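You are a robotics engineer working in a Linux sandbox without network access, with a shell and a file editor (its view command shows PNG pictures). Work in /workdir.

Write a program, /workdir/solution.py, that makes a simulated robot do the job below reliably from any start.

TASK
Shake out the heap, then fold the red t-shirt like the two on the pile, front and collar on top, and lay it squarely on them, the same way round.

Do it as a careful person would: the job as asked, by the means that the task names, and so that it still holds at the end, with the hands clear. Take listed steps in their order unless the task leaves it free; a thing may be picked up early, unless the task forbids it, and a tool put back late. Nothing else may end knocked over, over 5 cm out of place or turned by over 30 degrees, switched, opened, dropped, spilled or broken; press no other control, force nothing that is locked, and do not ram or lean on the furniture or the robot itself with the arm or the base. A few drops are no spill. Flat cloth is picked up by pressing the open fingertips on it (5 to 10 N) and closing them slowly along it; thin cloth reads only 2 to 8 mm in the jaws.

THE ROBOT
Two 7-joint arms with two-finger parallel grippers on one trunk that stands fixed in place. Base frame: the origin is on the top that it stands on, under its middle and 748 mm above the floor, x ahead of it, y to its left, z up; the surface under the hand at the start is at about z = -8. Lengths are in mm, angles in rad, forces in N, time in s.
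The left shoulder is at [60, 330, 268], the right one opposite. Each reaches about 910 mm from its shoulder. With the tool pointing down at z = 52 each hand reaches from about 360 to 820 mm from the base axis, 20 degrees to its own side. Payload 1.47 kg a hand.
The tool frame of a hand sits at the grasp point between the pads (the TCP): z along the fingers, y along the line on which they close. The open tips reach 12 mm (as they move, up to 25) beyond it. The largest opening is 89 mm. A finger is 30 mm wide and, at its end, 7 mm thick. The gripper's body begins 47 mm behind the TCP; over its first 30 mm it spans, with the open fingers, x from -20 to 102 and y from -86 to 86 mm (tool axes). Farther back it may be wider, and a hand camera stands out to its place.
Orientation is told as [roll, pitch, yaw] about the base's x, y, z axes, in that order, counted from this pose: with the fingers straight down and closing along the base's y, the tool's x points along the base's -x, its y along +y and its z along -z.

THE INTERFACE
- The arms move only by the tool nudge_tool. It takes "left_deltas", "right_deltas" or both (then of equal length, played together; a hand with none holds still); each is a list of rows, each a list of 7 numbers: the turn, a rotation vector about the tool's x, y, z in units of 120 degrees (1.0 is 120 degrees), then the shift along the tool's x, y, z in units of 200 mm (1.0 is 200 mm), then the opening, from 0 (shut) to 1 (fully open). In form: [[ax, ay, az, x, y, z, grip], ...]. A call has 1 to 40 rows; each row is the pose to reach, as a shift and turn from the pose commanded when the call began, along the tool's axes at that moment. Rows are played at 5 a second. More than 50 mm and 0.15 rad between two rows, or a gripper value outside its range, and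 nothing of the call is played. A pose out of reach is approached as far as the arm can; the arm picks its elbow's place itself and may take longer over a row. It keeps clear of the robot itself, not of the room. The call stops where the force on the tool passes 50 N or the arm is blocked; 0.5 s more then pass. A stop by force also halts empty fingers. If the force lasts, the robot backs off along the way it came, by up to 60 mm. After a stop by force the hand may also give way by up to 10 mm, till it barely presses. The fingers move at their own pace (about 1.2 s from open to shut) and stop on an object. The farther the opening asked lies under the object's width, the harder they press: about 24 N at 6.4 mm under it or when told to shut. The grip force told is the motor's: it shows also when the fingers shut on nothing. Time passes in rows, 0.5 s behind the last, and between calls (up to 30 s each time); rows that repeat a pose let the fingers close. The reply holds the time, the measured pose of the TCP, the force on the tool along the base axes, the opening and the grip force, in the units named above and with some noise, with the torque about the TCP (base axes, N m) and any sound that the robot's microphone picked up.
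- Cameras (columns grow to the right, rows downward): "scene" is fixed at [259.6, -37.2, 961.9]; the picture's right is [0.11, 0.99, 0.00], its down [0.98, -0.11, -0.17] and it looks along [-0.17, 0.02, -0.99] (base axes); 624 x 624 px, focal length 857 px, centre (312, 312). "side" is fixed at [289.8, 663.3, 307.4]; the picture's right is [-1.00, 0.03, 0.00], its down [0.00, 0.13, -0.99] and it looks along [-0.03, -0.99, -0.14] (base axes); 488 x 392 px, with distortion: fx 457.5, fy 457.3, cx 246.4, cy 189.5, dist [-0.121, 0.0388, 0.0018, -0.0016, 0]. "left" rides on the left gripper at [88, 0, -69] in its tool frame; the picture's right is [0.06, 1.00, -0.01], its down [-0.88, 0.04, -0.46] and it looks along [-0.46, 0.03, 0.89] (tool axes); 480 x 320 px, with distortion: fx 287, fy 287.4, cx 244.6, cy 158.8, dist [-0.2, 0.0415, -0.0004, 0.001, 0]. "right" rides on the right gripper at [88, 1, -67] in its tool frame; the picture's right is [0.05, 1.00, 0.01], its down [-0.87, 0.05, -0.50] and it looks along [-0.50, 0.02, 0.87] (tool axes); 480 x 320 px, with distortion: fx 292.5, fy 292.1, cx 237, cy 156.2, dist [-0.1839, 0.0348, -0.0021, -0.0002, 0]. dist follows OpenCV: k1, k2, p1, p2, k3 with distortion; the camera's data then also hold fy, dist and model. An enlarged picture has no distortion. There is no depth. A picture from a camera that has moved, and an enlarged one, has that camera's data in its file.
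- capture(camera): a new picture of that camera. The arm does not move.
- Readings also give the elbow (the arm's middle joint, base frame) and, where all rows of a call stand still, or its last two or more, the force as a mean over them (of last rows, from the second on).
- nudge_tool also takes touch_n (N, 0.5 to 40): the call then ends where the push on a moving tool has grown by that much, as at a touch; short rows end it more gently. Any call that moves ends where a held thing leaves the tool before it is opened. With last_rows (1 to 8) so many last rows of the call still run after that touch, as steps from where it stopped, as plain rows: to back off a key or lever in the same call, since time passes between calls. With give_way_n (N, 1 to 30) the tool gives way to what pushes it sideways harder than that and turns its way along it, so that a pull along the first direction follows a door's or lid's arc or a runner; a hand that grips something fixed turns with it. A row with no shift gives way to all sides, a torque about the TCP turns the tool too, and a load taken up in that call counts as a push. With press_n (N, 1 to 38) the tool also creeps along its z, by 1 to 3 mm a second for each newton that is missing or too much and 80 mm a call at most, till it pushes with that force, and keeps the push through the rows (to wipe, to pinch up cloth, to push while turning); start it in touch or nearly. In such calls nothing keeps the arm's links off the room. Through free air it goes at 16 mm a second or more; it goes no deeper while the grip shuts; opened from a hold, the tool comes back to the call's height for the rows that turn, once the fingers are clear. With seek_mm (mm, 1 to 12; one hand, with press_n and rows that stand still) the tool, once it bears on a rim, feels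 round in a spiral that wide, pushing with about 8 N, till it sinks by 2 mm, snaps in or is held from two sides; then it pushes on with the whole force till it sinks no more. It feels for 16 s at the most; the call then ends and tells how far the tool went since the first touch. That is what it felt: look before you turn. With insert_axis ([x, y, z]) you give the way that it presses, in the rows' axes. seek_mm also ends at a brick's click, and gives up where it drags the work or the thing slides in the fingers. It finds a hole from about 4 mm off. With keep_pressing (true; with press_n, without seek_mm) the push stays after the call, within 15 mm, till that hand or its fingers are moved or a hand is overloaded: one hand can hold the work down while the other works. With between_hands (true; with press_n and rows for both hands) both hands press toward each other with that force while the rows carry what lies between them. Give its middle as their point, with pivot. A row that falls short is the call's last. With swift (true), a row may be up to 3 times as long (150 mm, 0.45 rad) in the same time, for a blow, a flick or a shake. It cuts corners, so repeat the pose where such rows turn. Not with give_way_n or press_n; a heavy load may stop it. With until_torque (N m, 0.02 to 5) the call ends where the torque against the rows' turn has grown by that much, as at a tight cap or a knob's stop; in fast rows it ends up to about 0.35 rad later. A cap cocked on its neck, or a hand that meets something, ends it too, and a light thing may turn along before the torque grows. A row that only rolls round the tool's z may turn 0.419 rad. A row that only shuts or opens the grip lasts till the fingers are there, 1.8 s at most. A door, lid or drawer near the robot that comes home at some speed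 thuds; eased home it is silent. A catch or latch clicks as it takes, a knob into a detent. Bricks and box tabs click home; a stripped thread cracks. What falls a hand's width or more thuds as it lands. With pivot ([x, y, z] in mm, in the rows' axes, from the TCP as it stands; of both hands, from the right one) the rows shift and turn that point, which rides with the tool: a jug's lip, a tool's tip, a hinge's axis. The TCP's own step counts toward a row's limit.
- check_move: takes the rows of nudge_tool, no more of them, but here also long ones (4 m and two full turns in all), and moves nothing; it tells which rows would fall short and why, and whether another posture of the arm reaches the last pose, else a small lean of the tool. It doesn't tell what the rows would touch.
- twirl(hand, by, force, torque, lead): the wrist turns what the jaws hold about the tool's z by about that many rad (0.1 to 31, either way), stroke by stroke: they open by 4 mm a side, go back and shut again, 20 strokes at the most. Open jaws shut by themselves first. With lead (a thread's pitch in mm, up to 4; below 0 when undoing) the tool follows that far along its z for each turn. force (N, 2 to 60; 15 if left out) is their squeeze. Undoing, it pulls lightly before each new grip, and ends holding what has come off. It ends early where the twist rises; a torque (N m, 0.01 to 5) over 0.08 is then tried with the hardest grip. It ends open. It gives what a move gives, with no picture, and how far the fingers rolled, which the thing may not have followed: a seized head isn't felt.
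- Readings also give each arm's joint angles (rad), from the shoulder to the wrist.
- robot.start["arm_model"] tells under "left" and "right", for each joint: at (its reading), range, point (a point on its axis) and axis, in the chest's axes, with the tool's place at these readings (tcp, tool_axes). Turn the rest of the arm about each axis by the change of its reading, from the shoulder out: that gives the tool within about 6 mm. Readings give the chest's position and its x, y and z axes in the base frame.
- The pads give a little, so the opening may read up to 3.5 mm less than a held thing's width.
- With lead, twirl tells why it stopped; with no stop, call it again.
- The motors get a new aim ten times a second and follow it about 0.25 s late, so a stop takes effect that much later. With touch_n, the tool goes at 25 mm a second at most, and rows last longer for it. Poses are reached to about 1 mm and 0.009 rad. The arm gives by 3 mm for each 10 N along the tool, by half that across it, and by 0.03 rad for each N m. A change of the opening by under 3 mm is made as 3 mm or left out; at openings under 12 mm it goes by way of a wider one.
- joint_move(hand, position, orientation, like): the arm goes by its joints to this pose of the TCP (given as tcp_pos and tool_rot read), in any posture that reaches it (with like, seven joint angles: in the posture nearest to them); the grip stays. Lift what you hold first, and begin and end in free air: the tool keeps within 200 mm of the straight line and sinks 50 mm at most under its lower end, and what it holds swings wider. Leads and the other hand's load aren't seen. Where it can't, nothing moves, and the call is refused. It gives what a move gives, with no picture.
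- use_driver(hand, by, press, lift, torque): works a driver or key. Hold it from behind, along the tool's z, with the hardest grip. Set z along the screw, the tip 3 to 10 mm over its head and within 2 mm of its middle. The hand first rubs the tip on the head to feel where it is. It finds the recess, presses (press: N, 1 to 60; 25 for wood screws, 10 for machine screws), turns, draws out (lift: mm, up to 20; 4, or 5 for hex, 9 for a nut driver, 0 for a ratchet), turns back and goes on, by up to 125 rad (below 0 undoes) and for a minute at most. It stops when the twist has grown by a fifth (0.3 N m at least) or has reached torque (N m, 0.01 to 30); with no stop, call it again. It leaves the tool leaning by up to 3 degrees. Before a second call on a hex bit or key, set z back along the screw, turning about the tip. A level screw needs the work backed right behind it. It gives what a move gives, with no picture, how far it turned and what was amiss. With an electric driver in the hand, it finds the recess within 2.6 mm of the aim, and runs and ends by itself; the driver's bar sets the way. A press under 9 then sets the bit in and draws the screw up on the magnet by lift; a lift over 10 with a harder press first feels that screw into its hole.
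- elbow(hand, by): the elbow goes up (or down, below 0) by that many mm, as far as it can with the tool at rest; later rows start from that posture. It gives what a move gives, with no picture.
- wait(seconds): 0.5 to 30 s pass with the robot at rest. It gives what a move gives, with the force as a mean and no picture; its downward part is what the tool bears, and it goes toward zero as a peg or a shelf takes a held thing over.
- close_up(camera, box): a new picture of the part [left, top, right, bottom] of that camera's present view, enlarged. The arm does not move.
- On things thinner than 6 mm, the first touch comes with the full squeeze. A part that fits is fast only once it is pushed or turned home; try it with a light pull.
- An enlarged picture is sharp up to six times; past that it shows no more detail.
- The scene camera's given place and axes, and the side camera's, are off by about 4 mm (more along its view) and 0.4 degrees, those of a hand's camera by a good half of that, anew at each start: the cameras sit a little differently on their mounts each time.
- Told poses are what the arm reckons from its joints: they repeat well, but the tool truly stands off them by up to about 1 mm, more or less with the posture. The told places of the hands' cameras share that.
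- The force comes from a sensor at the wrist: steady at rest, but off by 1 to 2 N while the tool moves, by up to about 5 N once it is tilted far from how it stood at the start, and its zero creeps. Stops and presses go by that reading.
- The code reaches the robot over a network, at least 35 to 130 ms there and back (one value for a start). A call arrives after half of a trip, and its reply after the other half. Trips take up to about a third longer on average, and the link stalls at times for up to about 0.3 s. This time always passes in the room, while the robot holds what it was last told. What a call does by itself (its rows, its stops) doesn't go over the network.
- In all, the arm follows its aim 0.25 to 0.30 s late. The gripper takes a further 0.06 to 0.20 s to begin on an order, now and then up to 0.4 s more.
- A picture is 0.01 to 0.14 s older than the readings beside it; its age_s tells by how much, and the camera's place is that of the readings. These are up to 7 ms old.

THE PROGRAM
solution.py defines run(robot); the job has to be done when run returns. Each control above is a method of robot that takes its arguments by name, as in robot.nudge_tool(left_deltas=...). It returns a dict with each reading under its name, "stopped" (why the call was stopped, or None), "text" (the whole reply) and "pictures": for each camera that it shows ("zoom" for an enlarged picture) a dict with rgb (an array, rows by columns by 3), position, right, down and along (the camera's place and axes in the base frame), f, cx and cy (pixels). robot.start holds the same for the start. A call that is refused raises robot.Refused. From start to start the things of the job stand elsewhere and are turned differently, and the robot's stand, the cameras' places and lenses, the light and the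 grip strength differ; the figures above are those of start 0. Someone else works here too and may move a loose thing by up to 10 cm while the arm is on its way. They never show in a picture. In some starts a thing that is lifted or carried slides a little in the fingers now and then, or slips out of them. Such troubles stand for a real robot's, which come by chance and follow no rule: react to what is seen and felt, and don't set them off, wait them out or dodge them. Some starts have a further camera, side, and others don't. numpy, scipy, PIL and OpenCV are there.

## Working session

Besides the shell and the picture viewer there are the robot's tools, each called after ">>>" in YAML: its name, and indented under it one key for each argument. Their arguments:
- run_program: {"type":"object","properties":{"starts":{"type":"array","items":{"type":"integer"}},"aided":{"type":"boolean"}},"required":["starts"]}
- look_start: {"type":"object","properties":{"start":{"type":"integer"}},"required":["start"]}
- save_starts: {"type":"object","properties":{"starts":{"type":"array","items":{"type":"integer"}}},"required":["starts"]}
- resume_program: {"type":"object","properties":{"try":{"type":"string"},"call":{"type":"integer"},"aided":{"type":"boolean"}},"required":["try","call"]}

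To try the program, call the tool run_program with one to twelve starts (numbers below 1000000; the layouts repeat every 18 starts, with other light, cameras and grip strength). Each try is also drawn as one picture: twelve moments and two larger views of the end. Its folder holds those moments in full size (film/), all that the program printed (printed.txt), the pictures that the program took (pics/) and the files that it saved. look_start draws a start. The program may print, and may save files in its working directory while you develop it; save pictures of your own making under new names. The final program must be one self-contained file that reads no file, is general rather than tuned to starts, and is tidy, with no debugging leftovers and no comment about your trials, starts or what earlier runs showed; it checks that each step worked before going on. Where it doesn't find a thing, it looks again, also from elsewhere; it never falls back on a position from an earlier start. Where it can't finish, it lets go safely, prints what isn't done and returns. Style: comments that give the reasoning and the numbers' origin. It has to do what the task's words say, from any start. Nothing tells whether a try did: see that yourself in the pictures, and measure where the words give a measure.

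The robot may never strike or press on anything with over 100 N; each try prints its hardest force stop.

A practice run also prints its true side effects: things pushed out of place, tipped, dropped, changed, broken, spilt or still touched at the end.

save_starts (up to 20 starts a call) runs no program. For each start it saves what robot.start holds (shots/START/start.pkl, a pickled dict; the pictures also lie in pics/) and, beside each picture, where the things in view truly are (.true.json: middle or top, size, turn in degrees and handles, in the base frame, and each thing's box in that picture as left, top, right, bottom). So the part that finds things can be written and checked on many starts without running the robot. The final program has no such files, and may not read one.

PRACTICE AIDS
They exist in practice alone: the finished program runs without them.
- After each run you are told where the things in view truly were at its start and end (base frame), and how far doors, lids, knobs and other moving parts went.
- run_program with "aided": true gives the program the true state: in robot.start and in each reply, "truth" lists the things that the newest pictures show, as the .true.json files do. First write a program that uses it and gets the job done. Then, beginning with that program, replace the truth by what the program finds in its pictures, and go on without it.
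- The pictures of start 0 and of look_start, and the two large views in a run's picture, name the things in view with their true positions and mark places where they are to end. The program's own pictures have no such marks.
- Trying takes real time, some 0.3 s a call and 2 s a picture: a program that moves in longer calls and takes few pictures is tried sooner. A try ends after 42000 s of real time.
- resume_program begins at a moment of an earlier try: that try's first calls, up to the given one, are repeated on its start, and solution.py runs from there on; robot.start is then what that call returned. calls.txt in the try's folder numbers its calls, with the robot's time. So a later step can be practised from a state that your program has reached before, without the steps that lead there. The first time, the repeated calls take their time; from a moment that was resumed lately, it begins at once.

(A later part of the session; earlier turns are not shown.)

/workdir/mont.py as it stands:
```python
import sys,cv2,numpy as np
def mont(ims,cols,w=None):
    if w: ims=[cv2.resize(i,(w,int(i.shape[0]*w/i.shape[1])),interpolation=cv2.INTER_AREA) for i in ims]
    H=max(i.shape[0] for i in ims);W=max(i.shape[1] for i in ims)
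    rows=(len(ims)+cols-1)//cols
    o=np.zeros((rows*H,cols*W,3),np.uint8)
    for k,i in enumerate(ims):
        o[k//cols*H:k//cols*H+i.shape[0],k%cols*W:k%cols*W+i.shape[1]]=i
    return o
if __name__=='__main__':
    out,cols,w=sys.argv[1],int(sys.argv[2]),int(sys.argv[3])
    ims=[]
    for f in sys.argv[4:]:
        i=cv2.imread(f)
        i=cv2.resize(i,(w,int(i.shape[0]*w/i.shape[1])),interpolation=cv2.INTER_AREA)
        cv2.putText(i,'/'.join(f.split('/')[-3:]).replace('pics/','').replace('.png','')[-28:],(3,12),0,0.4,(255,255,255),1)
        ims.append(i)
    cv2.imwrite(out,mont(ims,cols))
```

View /workdir/tmp/a.png

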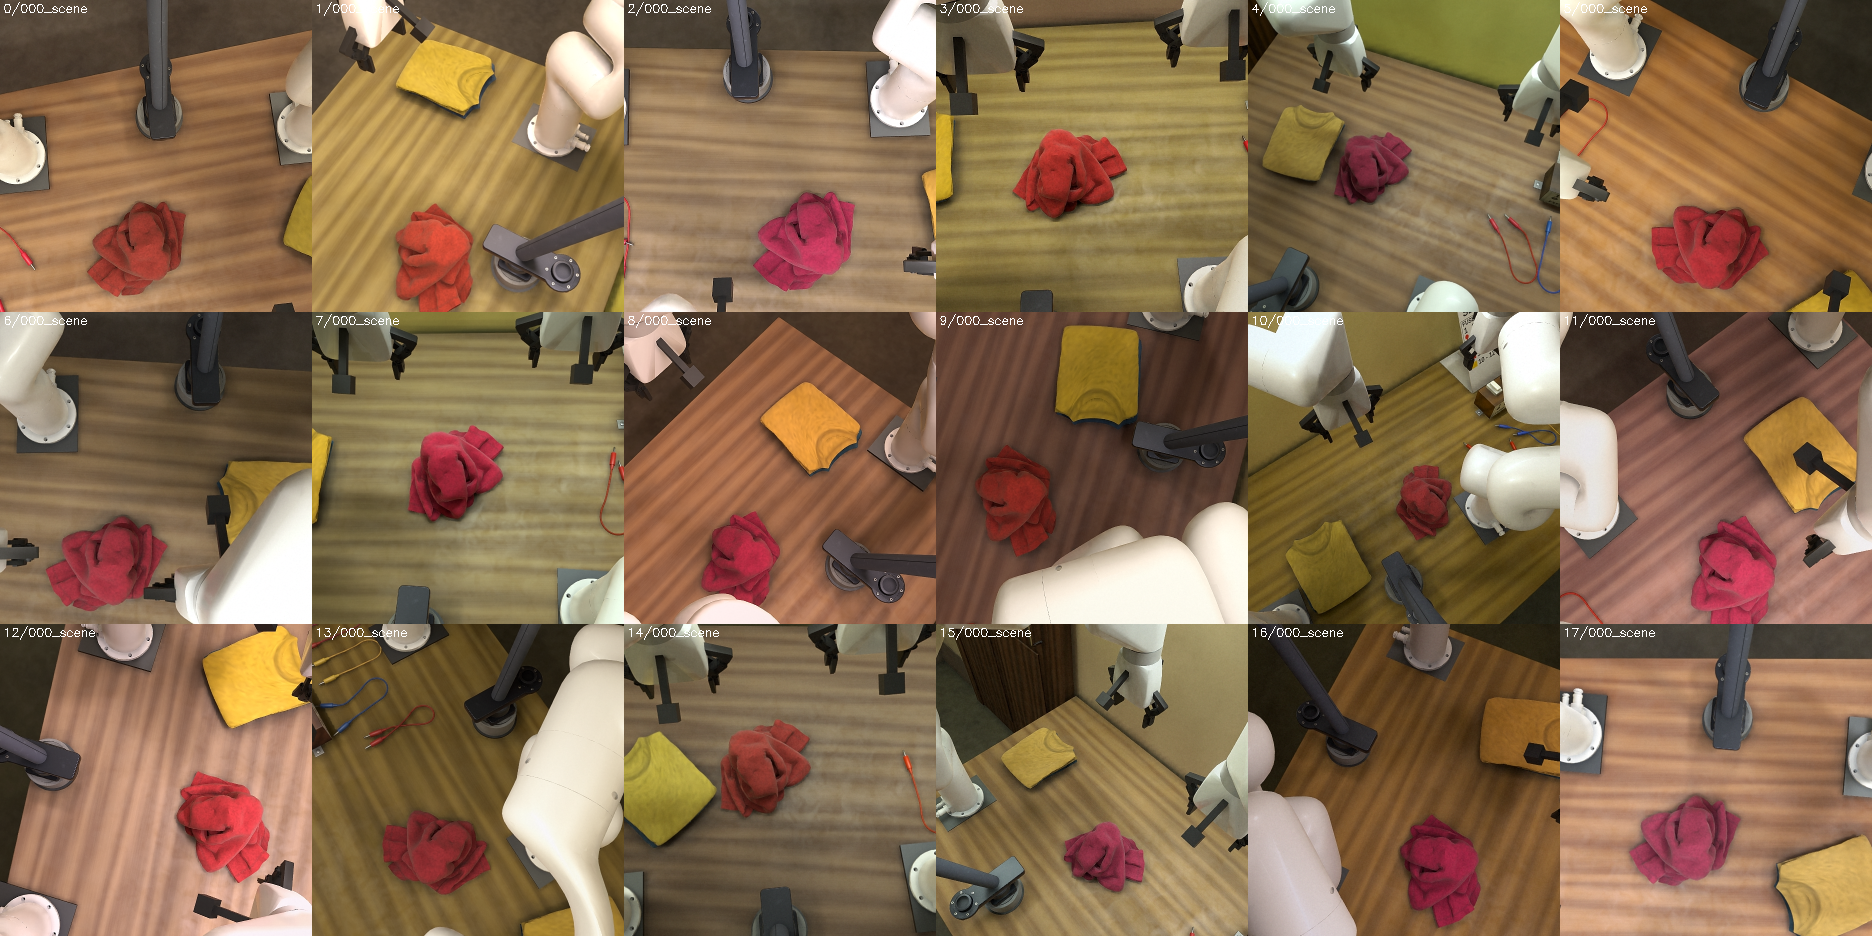

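```bash
cd /workdir; python3 -c "
import pickle,json,glob,numpy as np
np.set_printoptions(precision=2,suppress=True)
for i in range(18):
    s=pickle.load(open(f'shots/{i}/start.pkl','rb'))
    p=s['pictures']
    print(i,list(p),'scene',p['scene']['position'],p['scene']['along'],p['scene']['f'],p['scene']['rgb'].shape,'dist' in p['scene'], 'side',p['side']['position'] if 'side' in p else None)
    print('   L',s['left_tcp_pos'],'R',s['right_tcp_pos'],s['arm_model']['left']['point'][0],s['arm_model']['right']['point'][0],s['chest position'])
    seen={}
    for f in glob.glob(f'shots/{i}/pics/*.true.json'):
        for t in json.load(open(f))['things']:
            if 'shirt' in t['name']: seen[t['name']]=t
    for n,t in sorted(seen.items()): print('    ',{k:v for k,v in t.items() if k!='box'})
"
```

```text
0 ['scene', 'right', 'left', 'side'] scene [259.6 -37.2 961.9] [-0.17  0.02 -0.99] 857.2 (624, 624, 3) False side [289.8 663.3 307.4]
   L [479.2, 121.8, 284.3] R [439.1, -264.3, 313.5] [60.0, 330.0, 0.0] [60.0, -330.0, 0.0] [0.1, -0.1, 268.0]
     {'name': 'folded blue t-shirt', 'centre': [293.0, 377.0, 2.0], 'corners': [[174.0, 320.0, 5.0], [290.0, 243.0, 4.0], [419.0, 399.0, 9.0], [265.0, 501.0, 10.0]], 'top_z': 12.0}
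     {'name': 'folded yellow t-shirt', 'centre': [295.0, 369.0, 22.0], 'corners': [[178.0, 306.0, 23.0], [298.0, 234.0, 23.0], [421.0, 397.0, 28.0], [262.0, 492.0, 30.0]], 'top_z': 33.0}
     {'name': 'red t-shirt', 'centre': [292.0, -71.0, 24.0], 'corners': [[196.0, -12.0, -4.0], [329.0, -193.0, 1.0], [387.0, -124.0, -6.0], [230.0, 34.0, -4.0]], 'top_z': 103.0, 'own_corners': [[213.0, -69.0, -6.0], [286.0, -67.0, -6.0], [333.0, -174.0, -7.0], [244.0, 10.0, -7.0]], 'lies_open': 0.21, 'neck': [374.0, -101.0, -3.0]}
1 ['scene', 'right', 'left', 'side'] scene [-15.8 232.1 905.4] [ 0.22 -0.41 -0.88] 857.2 (624, 624, 3) False side [1261.3  234.2  481.3]
   L [432.8, 238.3, 281.2] R [363.7, -145.3, 337.7] [60.0, 330.0, 0.0] [60.0, -330.0, 0.0] [0.1, 0.2, 268.0]
     {'name': 'folded blue t-shirt', 'centre': [363.0, -354.0, 10.0], 'corners': [[479.0, -418.0, 13.0], [474.0, -279.0, 12.0], [272.0, -264.0, 16.0], [278.0, -449.0, 17.0]], 'top_z': 20.0}
     {'name': 'folded yellow t-shirt', 'centre': [368.0, -347.0, 30.0], 'corners': [[487.0, -406.0, 30.0], [476.0, -267.0, 30.0], [272.0, -261.0, 36.0], [287.0, -446.0, 37.0]], 'top_z': 40.0}
     {'name': 'red t-shirt', 'centre': [157.0, 69.0, 32.0], 'corners': [[254.0, 10.0, 3.0], [120.0, 190.0, 8.0], [62.0, 121.0, 1.0], [220.0, -36.0, 3.0]], 'top_z': 111.0, 'own_corners': [[237.0, 67.0, 1.0], [164.0, 65.0, 1.0], [116.0, 171.0, 1.0], [206.0, -13.0, 1.0]], 'lies_open': 0.21, 'neck': [76.0, 98.0, 5.0]}
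2 ['scene', 'right', 'left', 'side'] scene [307.8  57.2 914.1] [-0.15  0.   -0.99] 857.2 (624, 624, 3) False side [154.4 796.4 452.8]
   L [367.5, 281.6, 355.2] R [490.9, -18.0, 255.4] [60.0, 330.0, 0.0] [60.0, -330.0, 0.0] [0.0, 0.0, 268.1]
     {'name': 'folded blue t-shirt', 'centre': [322.0, 468.0, 2.0], 'corners': [[202.0, 522.0, 5.0], [217.0, 384.0, 4.0], [420.0, 385.0, 8.0], [400.0, 569.0, 9.0]], 'top_z': 12.0}
     {'name': 'folded yellow t-shirt', 'centre': [318.0, 461.0, 22.0], 'corners': [[194.0, 510.0, 23.0], [216.0, 372.0, 22.0], [420.0, 382.0, 28.0], [391.0, 566.0, 29.0]], 'top_z': 32.0}
     {'name': 'red t-shirt', 'centre': [357.0, 120.0, 24.0], 'corners': [[257.0, 171.0, -5.0], [404.0, 1.0, 0.0], [456.0, 75.0, -7.0], [287.0, 220.0, -5.0]], 'top_z': 103.0, 'own_corners': [[278.0, 116.0, -7.0], [351.0, 123.0, -7.0], [406.0, 20.0, -7.0], [303.0, 197.0, -7.0]], 'lies_open': 0.2, 'neck': [441.0, 96.0, -3.0]}
3 ['scene', 'right', 'left', 'side'] scene [-33.2 -89.9 852.8] [ 0.42 -0.02 -0.91] 857.2 (624, 624, 3) False side [ 190.  -758.2  489.1]
   L [317.5, 43.1, 369.3] R [372.9, -274.1, 340.6] [60.0, 330.0, 0.0] [60.0, -330.0, 0.0] [0.1, 0.0, 267.9]
     {'name': 'folded blue t-shirt', 'centre': [375.0, 291.0, 7.0], 'corners': [[256.0, 349.0, 10.0], [268.0, 210.0, 9.0], [471.0, 206.0, 14.0], [455.0, 391.0, 14.0]], 'top_z': 17.0}
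     {'name': 'folded yellow t-shirt', 'centre': [371.0, 284.0, 27.0], 'corners': [[248.0, 337.0, 28.0], [267.0, 198.0, 27.0], [471.0, 204.0, 33.0], [446.0, 388.0, 34.0]], 'top_z': 37.0}
     {'name': 'red t-shirt', 'centre': [327.0, -50.0, 29.0], 'corners': [[249.0, 32.0, 1.0], [332.0, -177.0, 6.0], [405.0, -125.0, -1.0], [293.0, 68.0, 0.0]], 'top_z': 108.0, 'own_corners': [[251.0, -27.0, -2.0], [321.0, -45.0, -2.0], [339.0, -160.0, -2.0], [301.0, 41.0, -2.0]], 'lies_open': 0.2, 'neck': [398.0, -100.0, 2.0]}
4 ['scene', 'right', 'left', 'side'] scene [  30.5 -274.5  889.1] [ 0.4   0.16 -0.9 ] 695.6 (624, 624, 3) False side [ 58.3 492.5 466.5]
   L [459.6, 49.4, 232.7] R [475.1, -370.3, 277.4] [60.0, 330.0, 0.0] [60.0, -330.0, 0.0] [-0.0, -0.0, 268.0]
     {'name': 'folded blue t-shirt', 'centre': [358.0, 178.0, 0.0], 'corners': [[240.0, 236.0, 4.0], [251.0, 97.0, 3.0], [454.0, 93.0, 7.0], [439.0, 277.0, 8.0]], 'top_z': 11.0}
     {'name': 'folded yellow t-shirt', 'centre': [354.0, 171.0, 20.0], 'corners': [[232.0, 223.0, 21.0], [250.0, 85.0, 21.0], [454.0, 90.0, 27.0], [429.0, 274.0, 28.0]], 'top_z': 31.0}
     {'name': 'red t-shirt', 'centre': [355.0, -35.0, 22.0], 'corners': [[242.0, -31.0, -6.0], [448.0, -122.0, -1.0], [463.0, -33.0, -8.0], [248.0, 25.0, -6.0]], 'top_z': 102.0, 'own_corners': [[285.0, -72.0, -8.0], [347.0, -35.0, -8.0], [441.0, -104.0, -8.0], [272.0, 12.0, -8.0]], 'lies_open': 0.2, 'neck': [440.0, -20.0, -4.0]}
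5 ['scene', 'right', 'left', 'side'] scene [323.2  29.5 919.5] [-0.15 -0.07 -0.99] 857.2 (624, 624, 3) False side [ 206.8 -649.5  461.6]
   L [418.5, 197.0, 273.2] R [344.3, -188.2, 346.9] [60.0, 330.0, 0.0] [60.0, -330.0, 0.0] [0.1, -0.0, 268.0]
     {'name': 'folded blue t-shirt', 'centre': [428.0, 329.0, 9.0], 'corners': [[293.0, 334.0, 12.0], [448.0, 202.0, 16.0], [552.0, 356.0, 17.0], [372.0, 449.0, 13.0]], 'top_z': 20.0}
     {'name': 'folded yellow t-shirt', 'centre': [419.0, 327.0, 29.0], 'corners': [[285.0, 326.0, 30.0], [446.0, 200.0, 35.0], [543.0, 359.0, 37.0], [358.0, 444.0, 30.0]], 'top_z': 40.0}
     {'name': 'red t-shirt', 'centre': [367.0, 34.0, 31.0], 'corners': [[285.0, 111.0, 3.0], [378.0, -93.0, 8.0], [449.0, -37.0, 1.0], [327.0, 149.0, 3.0]], 'top_z': 110.0, 'own_corners': [[289.0, 52.0, 1.0], [361.0, 39.0, 1.0], [385.0, -75.0, 0.0], [336.0, 123.0, 0.0]], 'lies_open': 0.21, 'neck': [440.0, -13.0, 5.0]}
6 ['scene', 'right', 'left', 'side'] scene [ 333.  -106.9  889.2] [-0.17  0.   -0.99] 857.2 (624, 624, 3) False side [ 208.5 -811.3  450. ]
   L [390.0, -33.4, 320.3] R [341.0, -312.9, 367.6] [60.0, 330.0, 0.0] [60.0, -330.0, 0.0] [-0.2, -0.1, 267.9]
     {'name': 'folded blue t-shirt', 'centre': [269.0, 133.0, 6.0], 'corners': [[207.0, 252.0, 8.0], [170.0, 52.0, 12.0], [354.0, 38.0, 13.0], [346.0, 241.0, 9.0]], 'top_z': 16.0}
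     {'name': 'folded yellow t-shirt', 'centre': [263.0, 139.0, 26.0], 'corners': [[196.0, 255.0, 26.0], [167.0, 53.0, 32.0], [353.0, 47.0, 33.0], [335.0, 251.0, 26.0]], 'top_z': 36.0}
     {'name': 'red t-shirt', 'centre': [376.0, -197.0, 27.0], 'corners': [[297.0, -116.0, -1.0], [382.0, -325.0, 4.0], [455.0, -272.0, -3.0], [342.0, -80.0, -1.0]], 'top_z': 107.0, 'own_corners': [[300.0, -175.0, -3.0], [371.0, -192.0, -3.0], [390.0, -307.0, -3.0], [349.0, -107.0, -3.0]], 'lies_open': 0.21, 'neck': [447.0, -247.0, 1.0]}
7 ['scene', 'right', 'left', 'side'] scene [-36.6 -94.5 855. ] [ 0.4   0.03 -0.92] 857.2 (624, 624, 3) False side [106.3 604.6 303.9]
   L [381.3, 89.9, 295.5] R [405.9, -222.2, 311.5] [60.0, 330.0, 0.0] [60.0, -330.0, 0.0] [-0.0, 0.1, 268.1]
     {'name': 'folded blue t-shirt', 'centre': [299.0, 318.0, 7.0], 'corners': [[187.0, 244.0, 9.0], [390.0, 227.0, 14.0], [385.0, 412.0, 15.0], [184.0, 383.0, 10.0]], 'top_z': 17.0}
     {'name': 'folded yellow t-shirt', 'centre': [294.0, 311.0, 27.0], 'corners': [[175.0, 371.0, 28.0], [185.0, 232.0, 28.0], [389.0, 224.0, 33.0], [376.0, 410.0, 35.0]], 'top_z': 38.0}
     {'name': 'red t-shirt', 'centre': [328.0, -42.0, 29.0], 'corners': [[220.0, -10.0, 1.0], [396.0, -150.0, 6.0], [434.0, -68.0, -1.0], [241.0, 43.0, 1.0]], 'top_z': 108.0, 'own_corners': [[251.0, -61.0, -1.0], [321.0, -40.0, -1.0], [394.0, -131.0, -2.0], [260.0, 24.0, -2.0]], 'lies_open': 0.2, 'neck': [415.0, -50.0, 2.0]}
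8 ['scene', 'right', 'left', 'side'] scene [  40.9  195.5 1013.8] [ 0.22 -0.26 -0.94] 857.2 (624, 624, 3) False side [1024.7  203.   426.5]
   L [400.5, 522.9, 364.4] R [462.5, 15.1, 363.7] [60.0, 330.0, 0.0] [60.0, -330.0, 0.0] [0.2, 0.0, 268.0]
     {'name': 'folded yellow t-shirt', 'centre': [286.0, -213.0, 22.0], 'corners': [[409.0, -157.0, 23.0], [210.0, -110.0, 28.0], [187.0, -294.0, 30.0], [391.0, -295.0, 23.0]], 'top_z': 33.0}
     {'name': 'red t-shirt', 'centre': [196.0, 151.0, 24.0], 'corners': [[289.0, 86.0, -4.0], [165.0, 274.0, 1.0], [104.0, 208.0, -6.0], [253.0, 43.0, -4.0]], 'top_z': 103.0, 'own_corners': [[275.0, 144.0, -6.0], [203.0, 147.0, -6.0], [161.0, 256.0, -7.0], [240.0, 67.0, -7.0]], 'lies_open': 0.21, 'neck': [117.0, 185.0, -3.0]}
9 ['scene', 'right', 'left', 'side'] scene [123.1 153.7 960.8] [ 0.02 -0.09 -1.  ] 857.2 (624, 624, 3) False side [ 679.  -406.8  448. ]
   L [346.4, 381.5, 359.5] R [491.3, 45.4, 265.5] [60.0, 330.0, 0.0] [60.0, -330.0, 0.0] [0.1, 0.0, 267.9]
     {'name': 'folded blue t-shirt', 'centre': [170.0, -120.0, 7.0], 'corners': [[254.0, -225.0, 10.0], [252.0, -22.0, 14.0], [68.0, -43.0, 15.0], [116.0, -241.0, 11.0]], 'top_z': 18.0}
     {'name': 'folded yellow t-shirt', 'centre': [177.0, -125.0, 27.0], 'corners': [[266.0, -226.0, 28.0], [255.0, -22.0, 33.0], [71.0, -52.0, 35.0], [128.0, -248.0, 28.0]], 'top_z': 38.0}
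     {'name': 'red t-shirt', 'centre': [286.0, 184.0, 29.0], 'corners': [[377.0, 118.0, 1.0], [257.0, 309.0, 6.0], [195.0, 244.0, -1.0], [340.0, 75.0, 1.0]], 'top_z': 109.0, 'own_corners': [[365.0, 176.0, -1.0], [292.0, 180.0, -1.0], [253.0, 290.0, -2.0], [328.0, 100.0, -2.0]], 'lies_open': 0.21, 'neck': [207.0, 220.0, 3.0]}
10 ['scene', 'right', 'left', 'side'] scene [-37.2  19.6 918. ] [ 0.34 -0.2  -0.92] 607.5 (624, 624, 3) False side [-552.  -439.8  377.9]
   L [316.9, -49.0, 368.5] R [357.4, -450.1, 317.0] [60.0, 330.0, 0.0] [60.0, -330.0, 0.0] [0.2, -0.2, 267.9]
     {'name': 'folded blue t-shirt', 'centre': [161.0, 165.0, 6.0], 'corners': [[48.0, 94.0, 8.0], [249.0, 72.0, 12.0], [250.0, 257.0, 13.0], [48.0, 233.0, 9.0]], 'top_z': 16.0}
     {'name': 'folded yellow t-shirt', 'centre': [156.0, 158.0, 26.0], 'corners': [[45.0, 82.0, 26.0], [249.0, 69.0, 32.0], [240.0, 255.0, 33.0], [39.0, 221.0, 27.0]], 'top_z': 36.0}
     {'name': 'red t-shirt', 'centre': [178.0, -176.0, 28.0], 'corners': [[68.0, -149.0, 0.0], [251.0, -280.0, 4.0], [285.0, -196.0, -3.0], [86.0, -95.0, -1.0]], 'top_z': 107.0, 'own_corners': [[102.0, -198.0, -3.0], [171.0, -174.0, -3.0], [249.0, -261.0, -3.0], [107.0, -113.0, -3.0]], 'lies_open': 0.2, 'neck': [265.0, -179.0, 1.0]}
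11 ['scene', 'right', 'left', 'side'] scene [ 316.4 -196.6  918.7] [-0.16  0.14 -0.98] 857.2 (624, 624, 3) False side [147.6 477.3 404.9]
   L [390.5, -29.1, 325.4] R [351.6, -401.9, 344.0] [60.0, 330.0, 0.0] [60.0, -330.0, 0.0] [-0.2, -0.2, 268.1]
     {'name': 'folded blue t-shirt', 'centre': [275.0, 98.0, 5.0], 'corners': [[152.0, 43.0, 8.0], [349.0, -6.0, 12.0], [375.0, 177.0, 13.0], [172.0, 181.0, 9.0]], 'top_z': 16.0}
     {'name': 'folded yellow t-shirt', 'centre': [269.0, 92.0, 25.0], 'corners': [[148.0, 31.0, 26.0], [348.0, -9.0, 32.0], [365.0, 176.0, 33.0], [161.0, 170.0, 26.0]], 'top_z': 36.0}
     {'name': 'red t-shirt', 'centre': [363.0, -182.0, 27.0], 'corners': [[260.0, -138.0, -1.0], [418.0, -297.0, 4.0], [465.0, -221.0, -3.0], [287.0, -88.0, -1.0]], 'top_z': 107.0, 'own_corners': [[285.0, -192.0, -3.0], [357.0, -179.0, -3.0], [419.0, -278.0, -3.0], [304.0, -109.0, -3.0]], 'lies_open': 0.2, 'neck': [448.0, -200.0, 1.0]}
12 ['scene', 'right', 'left', 'side'] scene [257.5 -81.3 915.9] [-0.04  0.12 -0.99] 857.2 (624, 624, 3) False side [152.6 709.1 392.1]
   L [404.4, 225.2, 314.7] R [438.4, -148.6, 261.3] [60.0, 330.0, 0.0] [60.0, -330.0, 0.0] [0.1, -0.0, 267.8]
     {'name': 'folded blue t-shirt', 'centre': [376.0, 321.0, 3.0], 'corners': [[244.0, 313.0, 6.0], [324.0, 198.0, 5.0], [502.0, 295.0, 9.0], [396.0, 447.0, 10.0]], 'top_z': 13.0}
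     {'name': 'folded yellow t-shirt', 'centre': [376.0, 313.0, 23.0], 'corners': [[244.0, 298.0, 24.0], [328.0, 187.0, 23.0], [503.0, 292.0, 29.0], [390.0, 440.0, 30.0]], 'top_z': 33.0}
     {'name': 'red t-shirt', 'centre': [386.0, -13.0, 25.0], 'corners': [[280.0, 25.0, -3.0], [448.0, -125.0, 1.0], [490.0, -45.0, -5.0], [304.0, 77.0, -4.0]], 'top_z': 104.0, 'own_corners': [[308.0, -27.0, -6.0], [379.0, -10.0, -6.0], [447.0, -105.0, -6.0], [323.0, 57.0, -6.0]], 'lies_open': 0.21, 'neck': [472.0, -26.0, -2.0]}
13 ['scene', 'right', 'left', 'side'] scene [306.5 364.9 946.7] [-0.16 -0.26 -0.95] 857.2 (624, 624, 3) False side [-215.5  791.2  373.1]
   L [399.0, 455.4, 330.7] R [461.8, 26.5, 309.1] [60.0, 330.0, 0.0] [60.0, -330.0, 0.0] [0.1, -0.1, 268.0]
     {'name': 'folded blue t-shirt', 'centre': [155.0, 542.0, 5.0], 'corners': [[26.0, 504.0, 8.0], [214.0, 428.0, 12.0], [264.0, 607.0, 13.0], [64.0, 638.0, 9.0]], 'top_z': 16.0}
     {'name': 'folded yellow t-shirt', 'centre': [148.0, 537.0, 25.0], 'corners': [[20.0, 493.0, 26.0], [213.0, 426.0, 31.0], [255.0, 607.0, 33.0], [52.0, 629.0, 26.0]], 'top_z': 36.0}
     {'name': 'red t-shirt', 'centre': [290.0, 210.0, 27.0], 'corners': [[184.0, 249.0, -1.0], [351.0, 99.0, 4.0], [394.0, 178.0, -3.0], [208.0, 301.0, -1.0]], 'top_z': 107.0, 'own_corners': [[212.0, 197.0, -3.0], [283.0, 213.0, -3.0], [350.0, 118.0, -3.0], [227.0, 280.0, -3.0]], 'lies_open': 0.21, 'neck': [376.0, 197.0, 1.0]}
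14 ['scene', 'right', 'left', 'side'] scene [ 14.1  -8.4 885.9] [ 0.31 -0.03 -0.95] 857.2 (624, 624, 3) False side [ 191.8 -661.9  486.3]
   L [375.5, 111.4, 304.9] R [357.0, -161.2, 360.3] [60.0, 330.0, 0.0] [60.0, -330.0, 0.0] [-0.2, 0.1, 268.1]
     {'name': 'folded blue t-shirt', 'centre': [317.0, 240.0, 0.0], 'corners': [[186.0, 224.0, 4.0], [271.0, 114.0, 2.0], [444.0, 221.0, 7.0], [330.0, 367.0, 8.0]], 'top_z': 11.0}
     {'name': 'folded yellow t-shirt', 'centre': [317.0, 232.0, 20.0], 'corners': [[187.0, 210.0, 21.0], [277.0, 105.0, 21.0], [444.0, 218.0, 27.0], [324.0, 359.0, 28.0]], 'top_z': 31.0}
     {'name': 'red t-shirt', 'centre': [337.0, 6.0, 22.0], 'corners': [[232.0, 48.0, -6.0], [395.0, -108.0, -1.0], [440.0, -30.0, -8.0], [258.0, 98.0, -6.0]], 'top_z': 102.0, 'own_corners': [[259.0, -6.0, -8.0], [330.0, 9.0, -8.0], [395.0, -89.0, -8.0], [276.0, 78.0, -8.0]], 'lies_open': 0.21, 'neck': [423.0, -10.0, -4.0]}
15 ['scene', 'right', 'left', 'side'] scene [  21.2 -338.7  914.9] [ 0.36  0.42 -0.83] 662.6 (624, 624, 3) False side [-684.9 -581.2  656.4]
   L [461.9, 26.6, 369.0] R [367.7, -280.8, 369.5] [60.0, 330.0, 0.0] [60.0, -330.0, 0.0] [0.0, 0.0, 268.2]
     {'name': 'red t-shirt', 'centre': [275.0, -99.0, 30.0], 'corners': [[183.0, -33.0, 1.0], [305.0, -222.0, 6.0], [367.0, -157.0, -1.0], [219.0, 10.0, 1.0]], 'top_z': 109.0, 'own_corners': [[196.0, -91.0, -1.0], [269.0, -94.0, -1.0], [309.0, -204.0, -1.0], [232.0, -14.0, -1.0]], 'lies_open': 0.21, 'neck': [354.0, -133.0, 3.0]}
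16 ['scene', 'right', 'left', 'side'] scene [ 287.5 -295.5  987.2] [-0.13  0.26 -0.96] 857.2 (624, 624, 3) False side [ -47.2 -927.6  410.3]
   L [463.0, 8.0, 272.8] R [402.1, -479.6, 267.6] [60.0, 330.0, 0.0] [60.0, -330.0, 0.0] [-0.0, 0.0, 267.8]
     {'name': 'folded blue t-shirt', 'centre': [386.0, 210.0, 10.0], 'corners': [[260.0, 248.0, 13.0], [293.0, 113.0, 12.0], [494.0, 140.0, 16.0], [450.0, 320.0, 17.0]], 'top_z': 20.0}
     {'name': 'folded yellow t-shirt', 'centre': [382.0, 202.0, 30.0], 'corners': [[254.0, 235.0, 31.0], [293.0, 101.0, 30.0], [494.0, 138.0, 36.0], [441.0, 316.0, 37.0]], 'top_z': 40.0}
     {'name': 'red t-shirt', 'centre': [324.0, -171.0, 32.0], 'corners': [[224.0, -119.0, 4.0], [371.0, -290.0, 8.0], [423.0, -217.0, 1.0], [255.0, -71.0, 3.0]], 'top_z': 111.0, 'own_corners': [[245.0, -174.0, 1.0], [318.0, -167.0, 1.0], [372.0, -271.0, 1.0], [271.0, -93.0, 1.0]], 'lies_open': 0.2, 'neck': [408.0, -195.0, 5.0]}
17 ['scene', 'right', 'left', 'side'] scene [154.7 -22.9 930.2] [-0.02  0.01 -1.  ] 857.2 (624, 624, 3) False side [  46.3 -744.6  370.8]
   L [442.4, 134.1, 269.6] R [411.7, -210.6, 311.6] [60.0, 330.0, 0.0] [60.0, -330.0, 0.0] [-0.0, -0.0, 268.1]
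     {'name': 'folded blue t-shirt', 'centre': [349.0, 249.0, 2.0], 'corners': [[238.0, 325.0, 4.0], [298.0, 131.0, 9.0], [468.0, 205.0, 9.0], [366.0, 381.0, 5.0]], 'top_z': 12.0}
     {'name': 'folded yellow t-shirt', 'centre': [341.0, 252.0, 22.0], 'corners': [[226.0, 323.0, 22.0], [296.0, 131.0, 28.0], [463.0, 213.0, 29.0], [351.0, 384.0, 23.0]], 'top_z': 32.0}
     {'name': 'red t-shirt', 'centre': [269.0, -62.0, 24.0], 'corners': [[176.0, 2.0, -4.0], [301.0, -186.0, 0.0], [362.0, -119.0, -6.0], [212.0, 46.0, -5.0]], 'top_z': 103.0, 'own_corners': [[190.0, -56.0, -7.0], [263.0, -58.0, -7.0], [305.0, -167.0, -7.0], [225.0, 21.0, -7.0]], 'lies_open': 0.21, 'neck': [350.0, -96.0, -3.0]}
```

```bash
cd /workdir; python3 mont.py tmp/a.png 4 480 $(ls shots/*/pics/000_side.png);  python3 mont.py tmp/b.png 6 320 $(for i in $(seq 0 17); do echo shots/$i/pics/000_left.png shots/$i/pics/000_right.png; done); python3 -c "
import sys
for m in ['torch','sklearn','skimage','numba','matplotlib','mujoco','scipy','cv2','numpy','PIL']:
    try:
        x=__import__(m); print(m,x.__version__)
    except Exception as e: print(m,'no')
"; which gcc g++ cc clang
```

```text
torch no
sklearn no
skimage no
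numba no
matplotlib no
mujoco 3.10.0
scipy 1.16.1
cv2 4.12.0
numpy 2.3.5
PIL 12.3.0which: no gcc in (/usr/local/sbin:/usr/local/bin:/usr/sbin:/usr/bin:/sbin:/bin)
which: no g++ in (/usr/local/sbin:/usr/local/bin:/usr/sbin:/usr/bin:/sbin:/bin)
which: no cc in (/usr/local/sbin:/usr/local/bin:/usr/sbin:/usr/bin:/sbin:/bin)
which: no clang in (/usr/local/sbin:/usr/local/bin:/usr/sbin:/usr/bin:/sbin:/bin)
```

View /workdir/tmp/a.png

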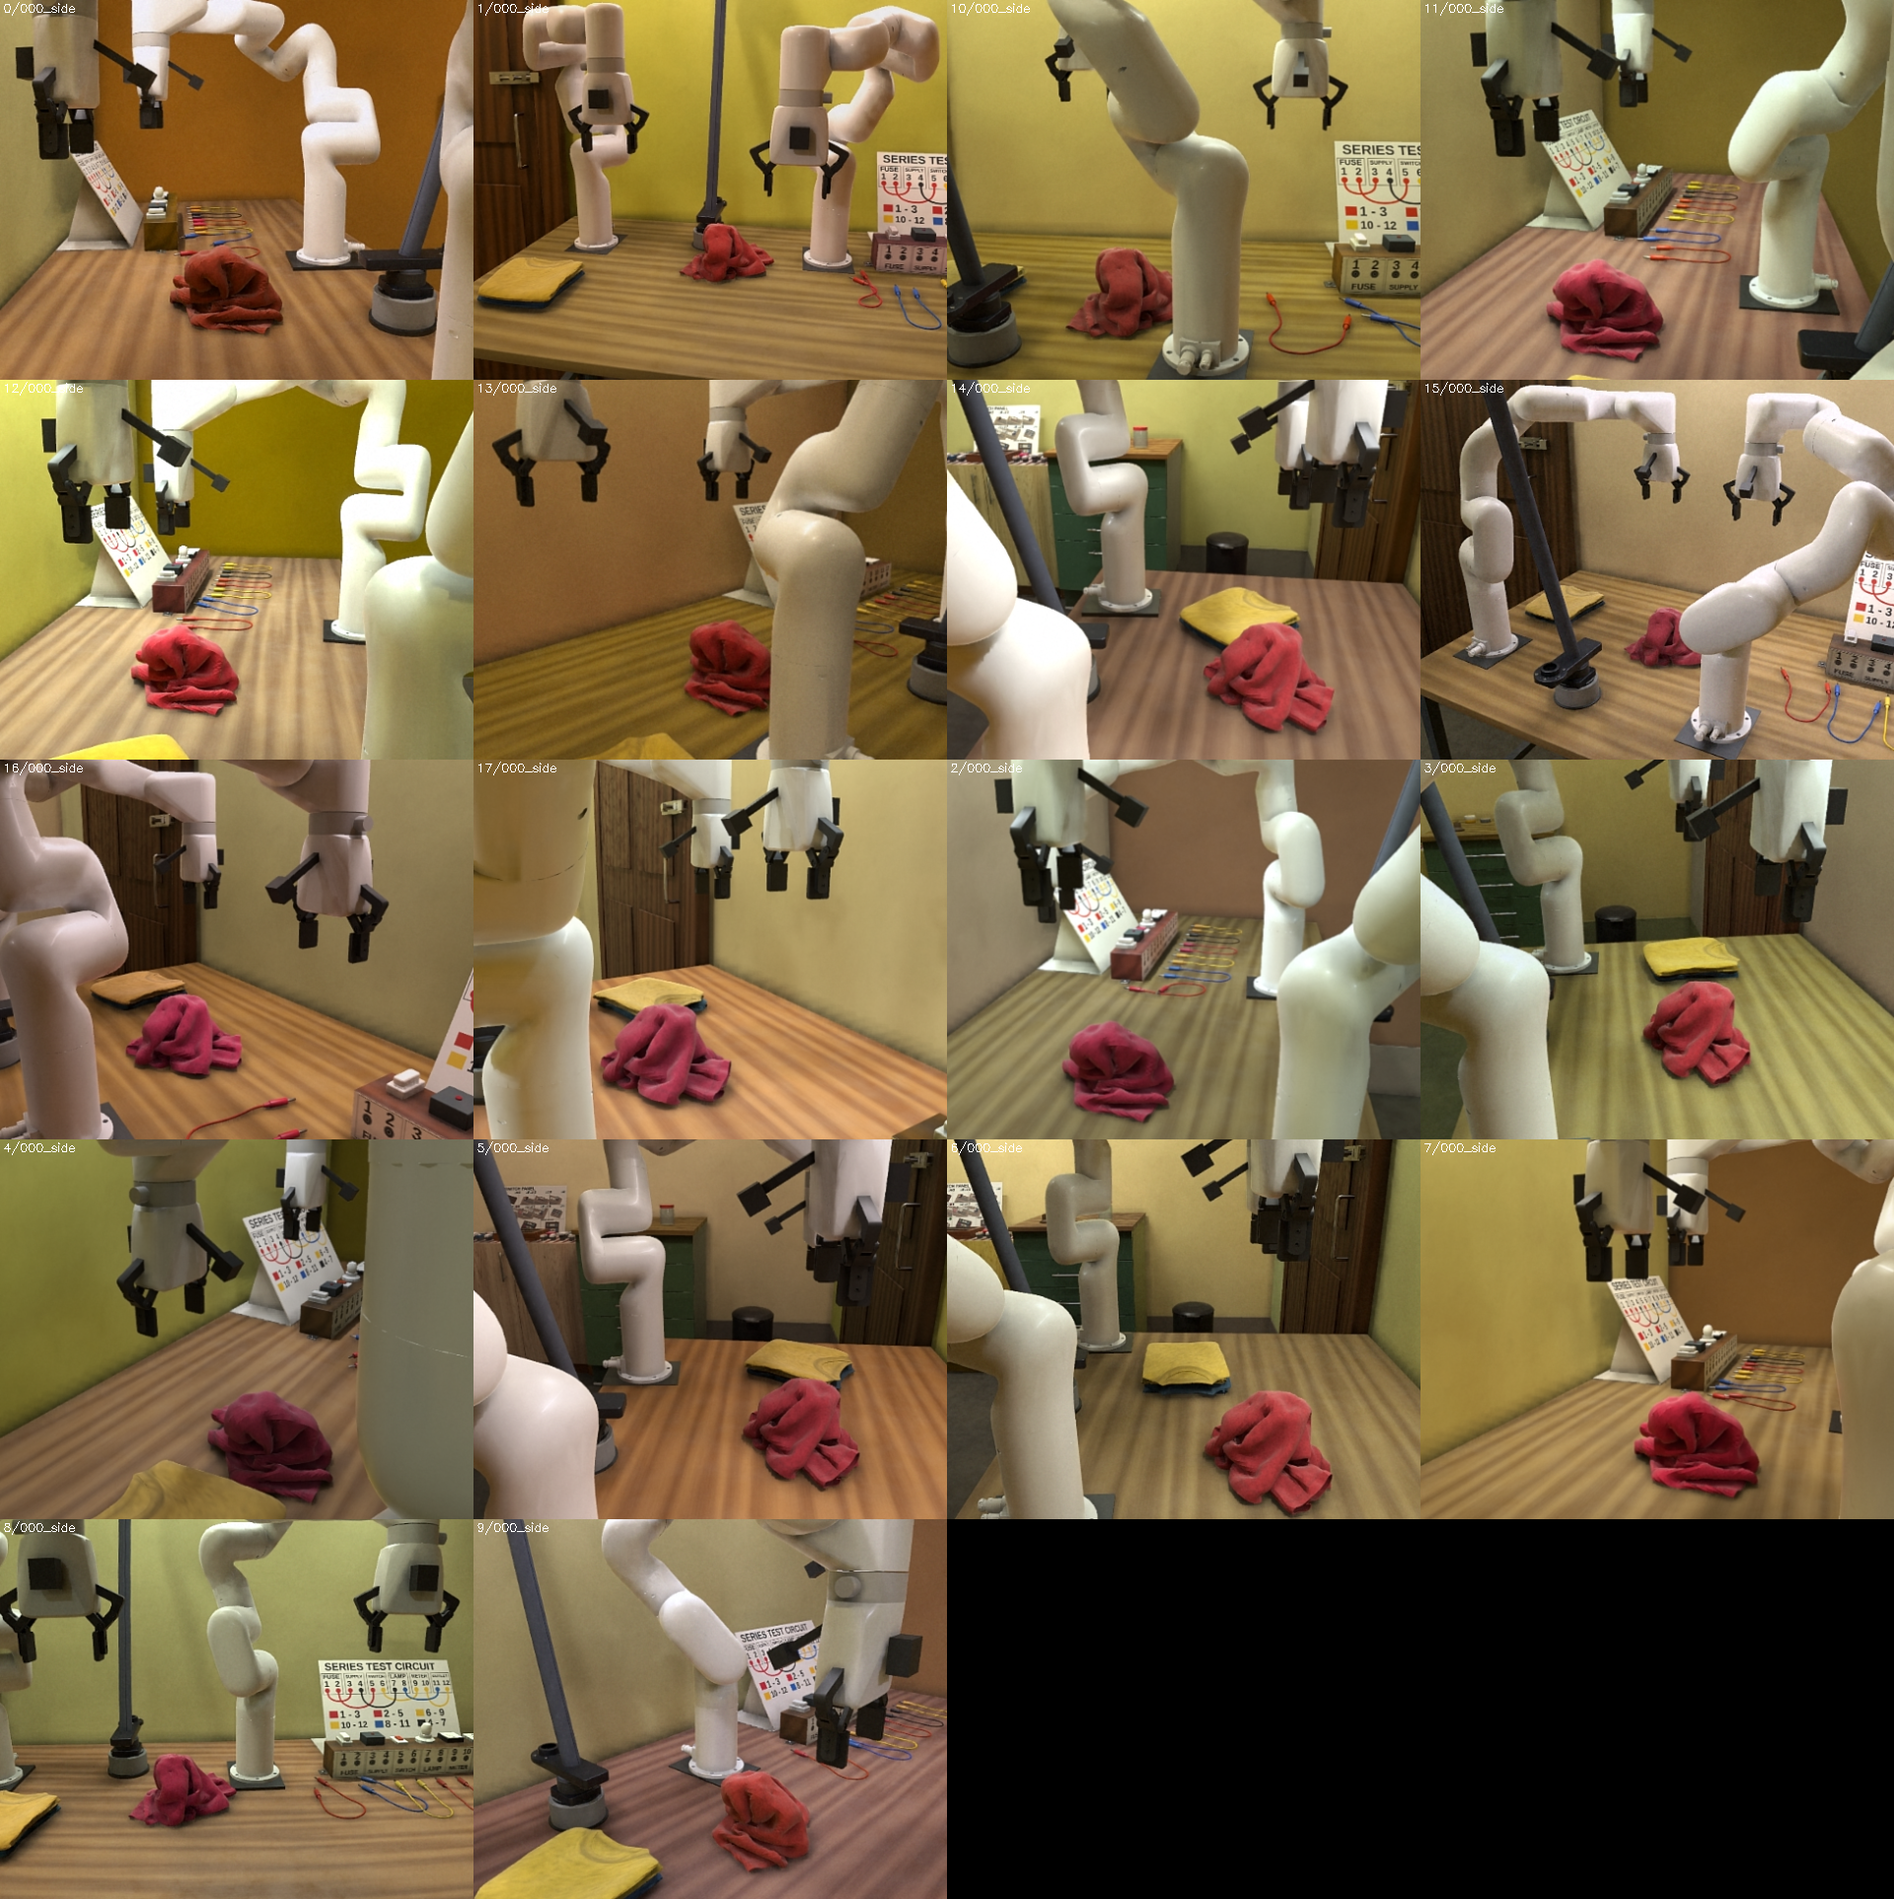

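View /workdir/tmp/b.png

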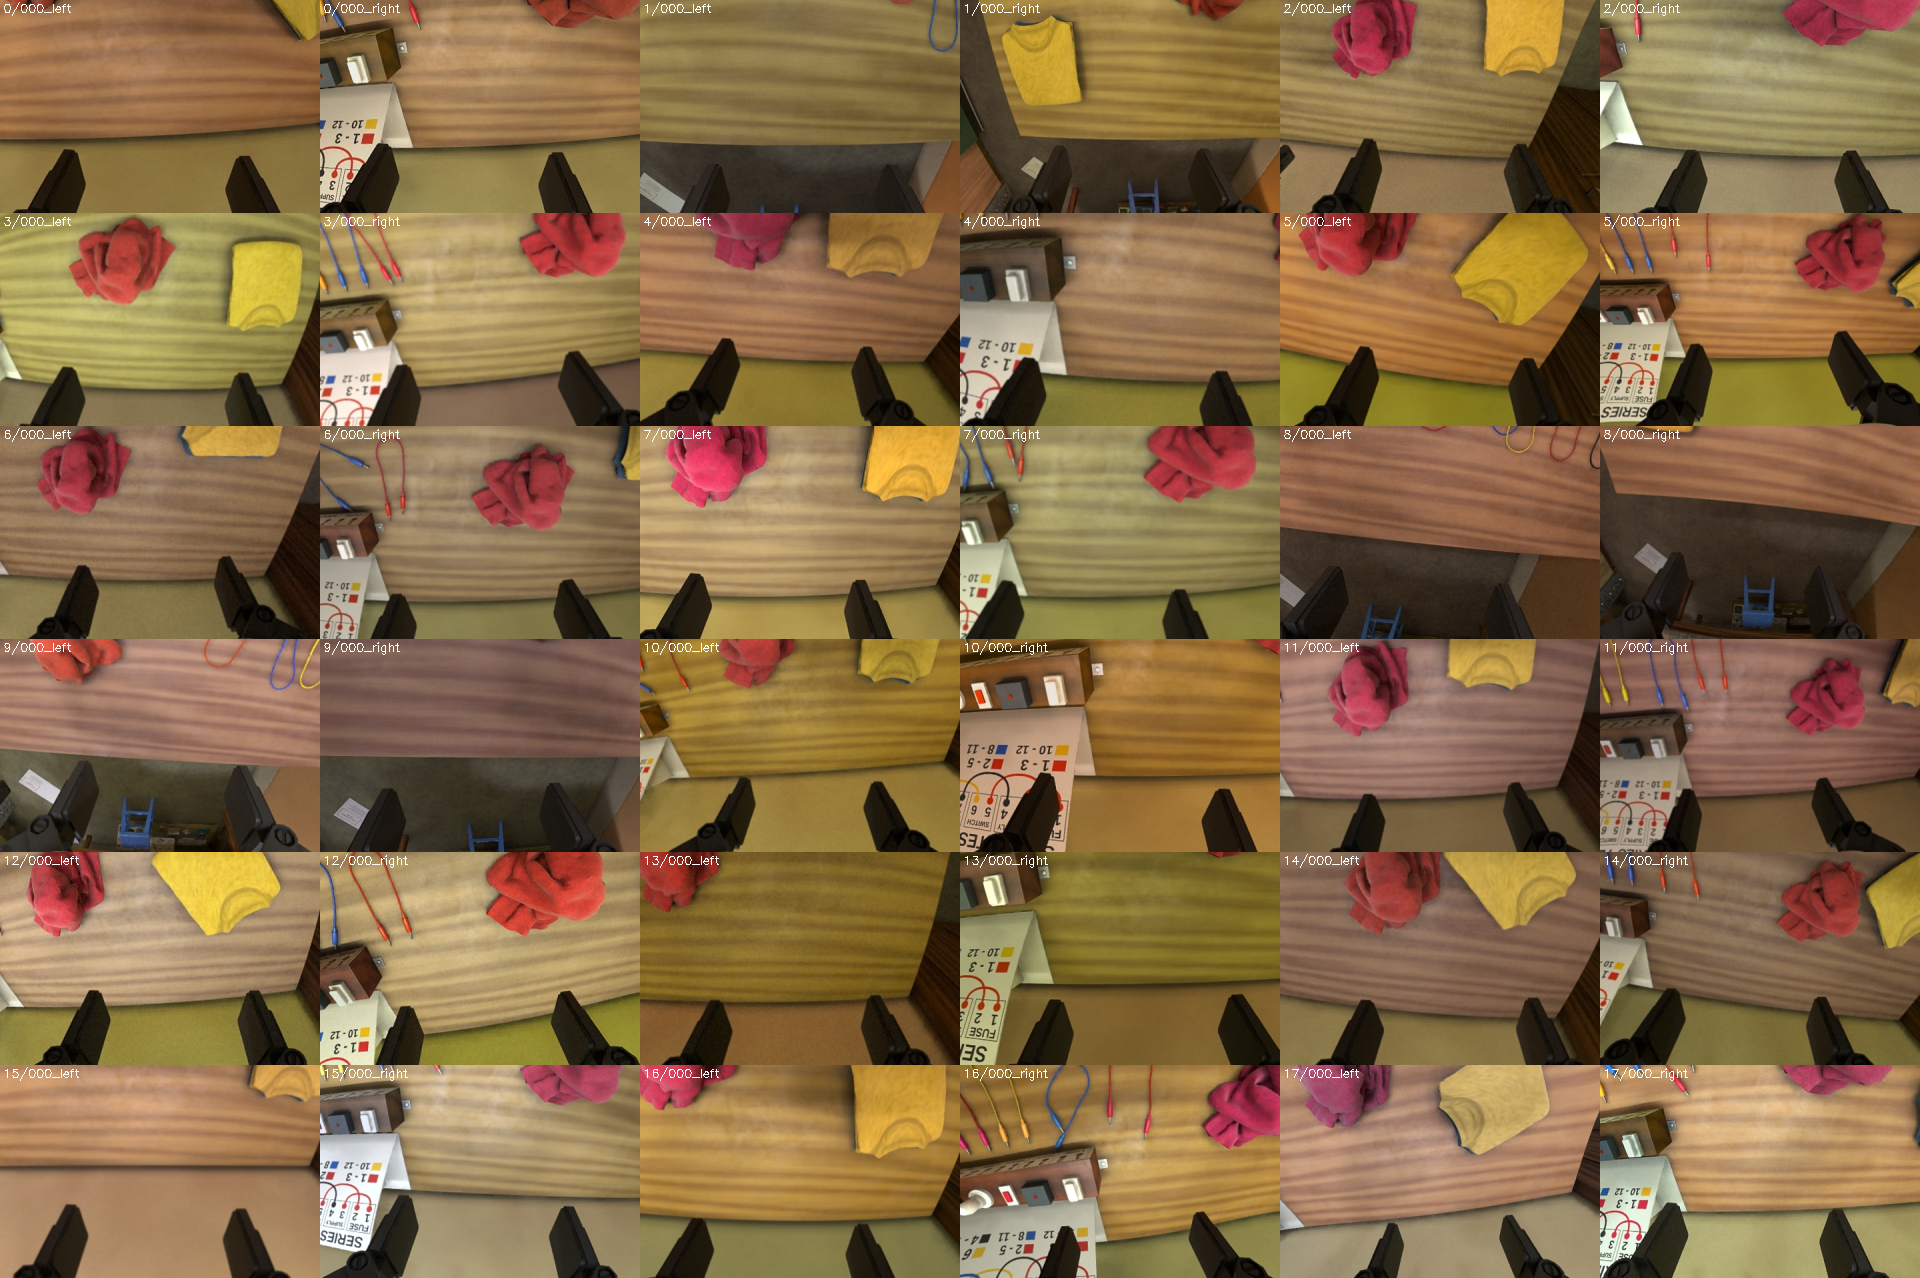

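```bash
cd /workdir
cat > lib0.py <<'E'
import time, pickle
import numpy as np, cv2
from scipy.spatial.transform import Rotation as Rot
R0 = np.diag([-1., 1., -1.])
def rpy(r, p, y): return Rot.from_euler('xyz', [r, p, y]).as_matrix() @ R0
class Bot:
    def __init__(s, robot):
        s.r = robot; s.last = robot.start; s.n = 0
        s.g = {h: min(1., s.last[h + '_gripper_width'] / 88.8) for h in ('left', 'right')}
        for h in s.g:
            if s.last[h + '_finger_force'] > 5: s.g[h] = 0.
        s.t0 = time.time()
    def pos(s, h): return np.array(s.last[h + '_tcp_pos'], float)
    def rot(s, h): return rpy(*s.last[h + '_tool_rot'])
    def log(s, tag=''):
        l = s.last
        print(f"[{time.time()-s.t0:.0f}s t={l['t']:.1f}] {tag} stop={l['stopped']}", *[f"| {h[0]} {l[h+'_tcp_pos']} {l[h+'_tool_rot']} F{l[h+'_force']} w{l[h+'_gripper_width']}" for h in ('left', 'right')], list(l.get('pictures', {})), flush=True)
    def rows(s, h, poses):
        p0, r0 = s.pos(h), s.rot(h)
        return [[*map(float, Rot.from_matrix(r0.T @ r).as_rotvec() / np.radians(120)), *map(float, r0.T @ (np.array(p) - p0) / 200), float(g)] for p, r, g in poses]
    def play(s, paths, tag='', **kw):
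        s.last = s.r.nudge_tool(**{h + '_deltas': s.rows(h, p) for h, p in paths.items()}, **kw)
        for h, p in paths.items(): s.g[h] = p[-1][2]
        s.log(tag); return s.last
    def go(s, tag='', step=45., **kw):
        """left=[(p,R,g),...] waypoints; None keeps"""
        W = {h: kw.pop(h) for h in ('left', 'right') if h in kw}
        W = {h: (w if isinstance(w, list) else [w]) for h, w in W.items()}
        cur = {h: (s.pos(h), s.rot(h), s.g[h]) for h in W}; out = {h: [] for h in W}
        for k in range(max(map(len, W.values()))):
            nxt = {}; n = 1
            for h in W:
                w = W[h][min(k, len(W[h]) - 1)]
                nxt[h] = tuple(c if v is None else v for c, v in zip(cur[h], w))
                n = max(n, int(np.ceil(np.linalg.norm(np.array(nxt[h][0]) - cur[h][0]) / step)), int(np.ceil(Rot.from_matrix(cur[h][1].T @ nxt[h][1]).magnitude() / (0.42 if kw.get('swift') else .14))))
            for h in W:
                v = Rot.from_matrix(cur[h][1].T @ nxt[h][1]).as_rotvec()
                for i in range(1, n + 1):
                    out[h].append((cur[h][0] + (np.array(nxt[h][0]) - cur[h][0]) * i / n, cur[h][1] @ Rot.from_rotvec(v * i / n).as_matrix(), nxt[h][2]))
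                cur[h] = (np.array(nxt[h][0], float), nxt[h][1], nxt[h][2])
        n = len(next(iter(out.values())))
        for i in range(0, n, 40):
            s.play({h: o[i:i + 40] for h, o in out.items()}, tag, **kw)
            if s.last['stopped']: break
        return s.last
    def cap(s, cam):
        r = s.r.capture(camera=cam); s.last = r; s.log('cap ' + cam)
        for t in r.get('truth', []):
            if t['name'] == 'red t-shirt': print('   ', t)
        return r['pictures'][cam]
E
cat > mk.sh <<'E'
#!/bin/bash
cat lib0.py $1 > solution.py
E
chmod +x mk.sh
cat > e1.py <<'E'
def run(robot):
    b = Bot(robot)
    print(robot.start.get('truth'))
    T = [t for t in robot.start['truth'] if t['name'] == 'red t-shirt'][0]
    c = np.array(T['centre'])
    b.go('look', left=([380, 330, 330], rpy(0, .5, 0), 1), right=([c[0] + 60, c[1], 230], rpy(0, .5, 0), 1))
    print(b.last['text'])
    b.cap('right'); b.cap('left')
    r = robot.close_up(camera='scene', box=[160, 380, 390, 610]); b.log('zoom')
    b.go('above', right=([c[0], c[1], 160], rpy(0, 0, 0), .7))
    b.go('down', right=([c[0], c[1], 60], None, None))
    b.go('shut', right=(None, None, 0))
    b.go('up', right=([350, -50, 520], None, None), left=([350, 330, 300], rpy(-1.0, 0, 0) , 1))
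    b.cap('side'); b.cap('left'); b.cap('scene')
    print(b.last['text'])
E
./mk.sh e1.py
```

```text
(no output)
```

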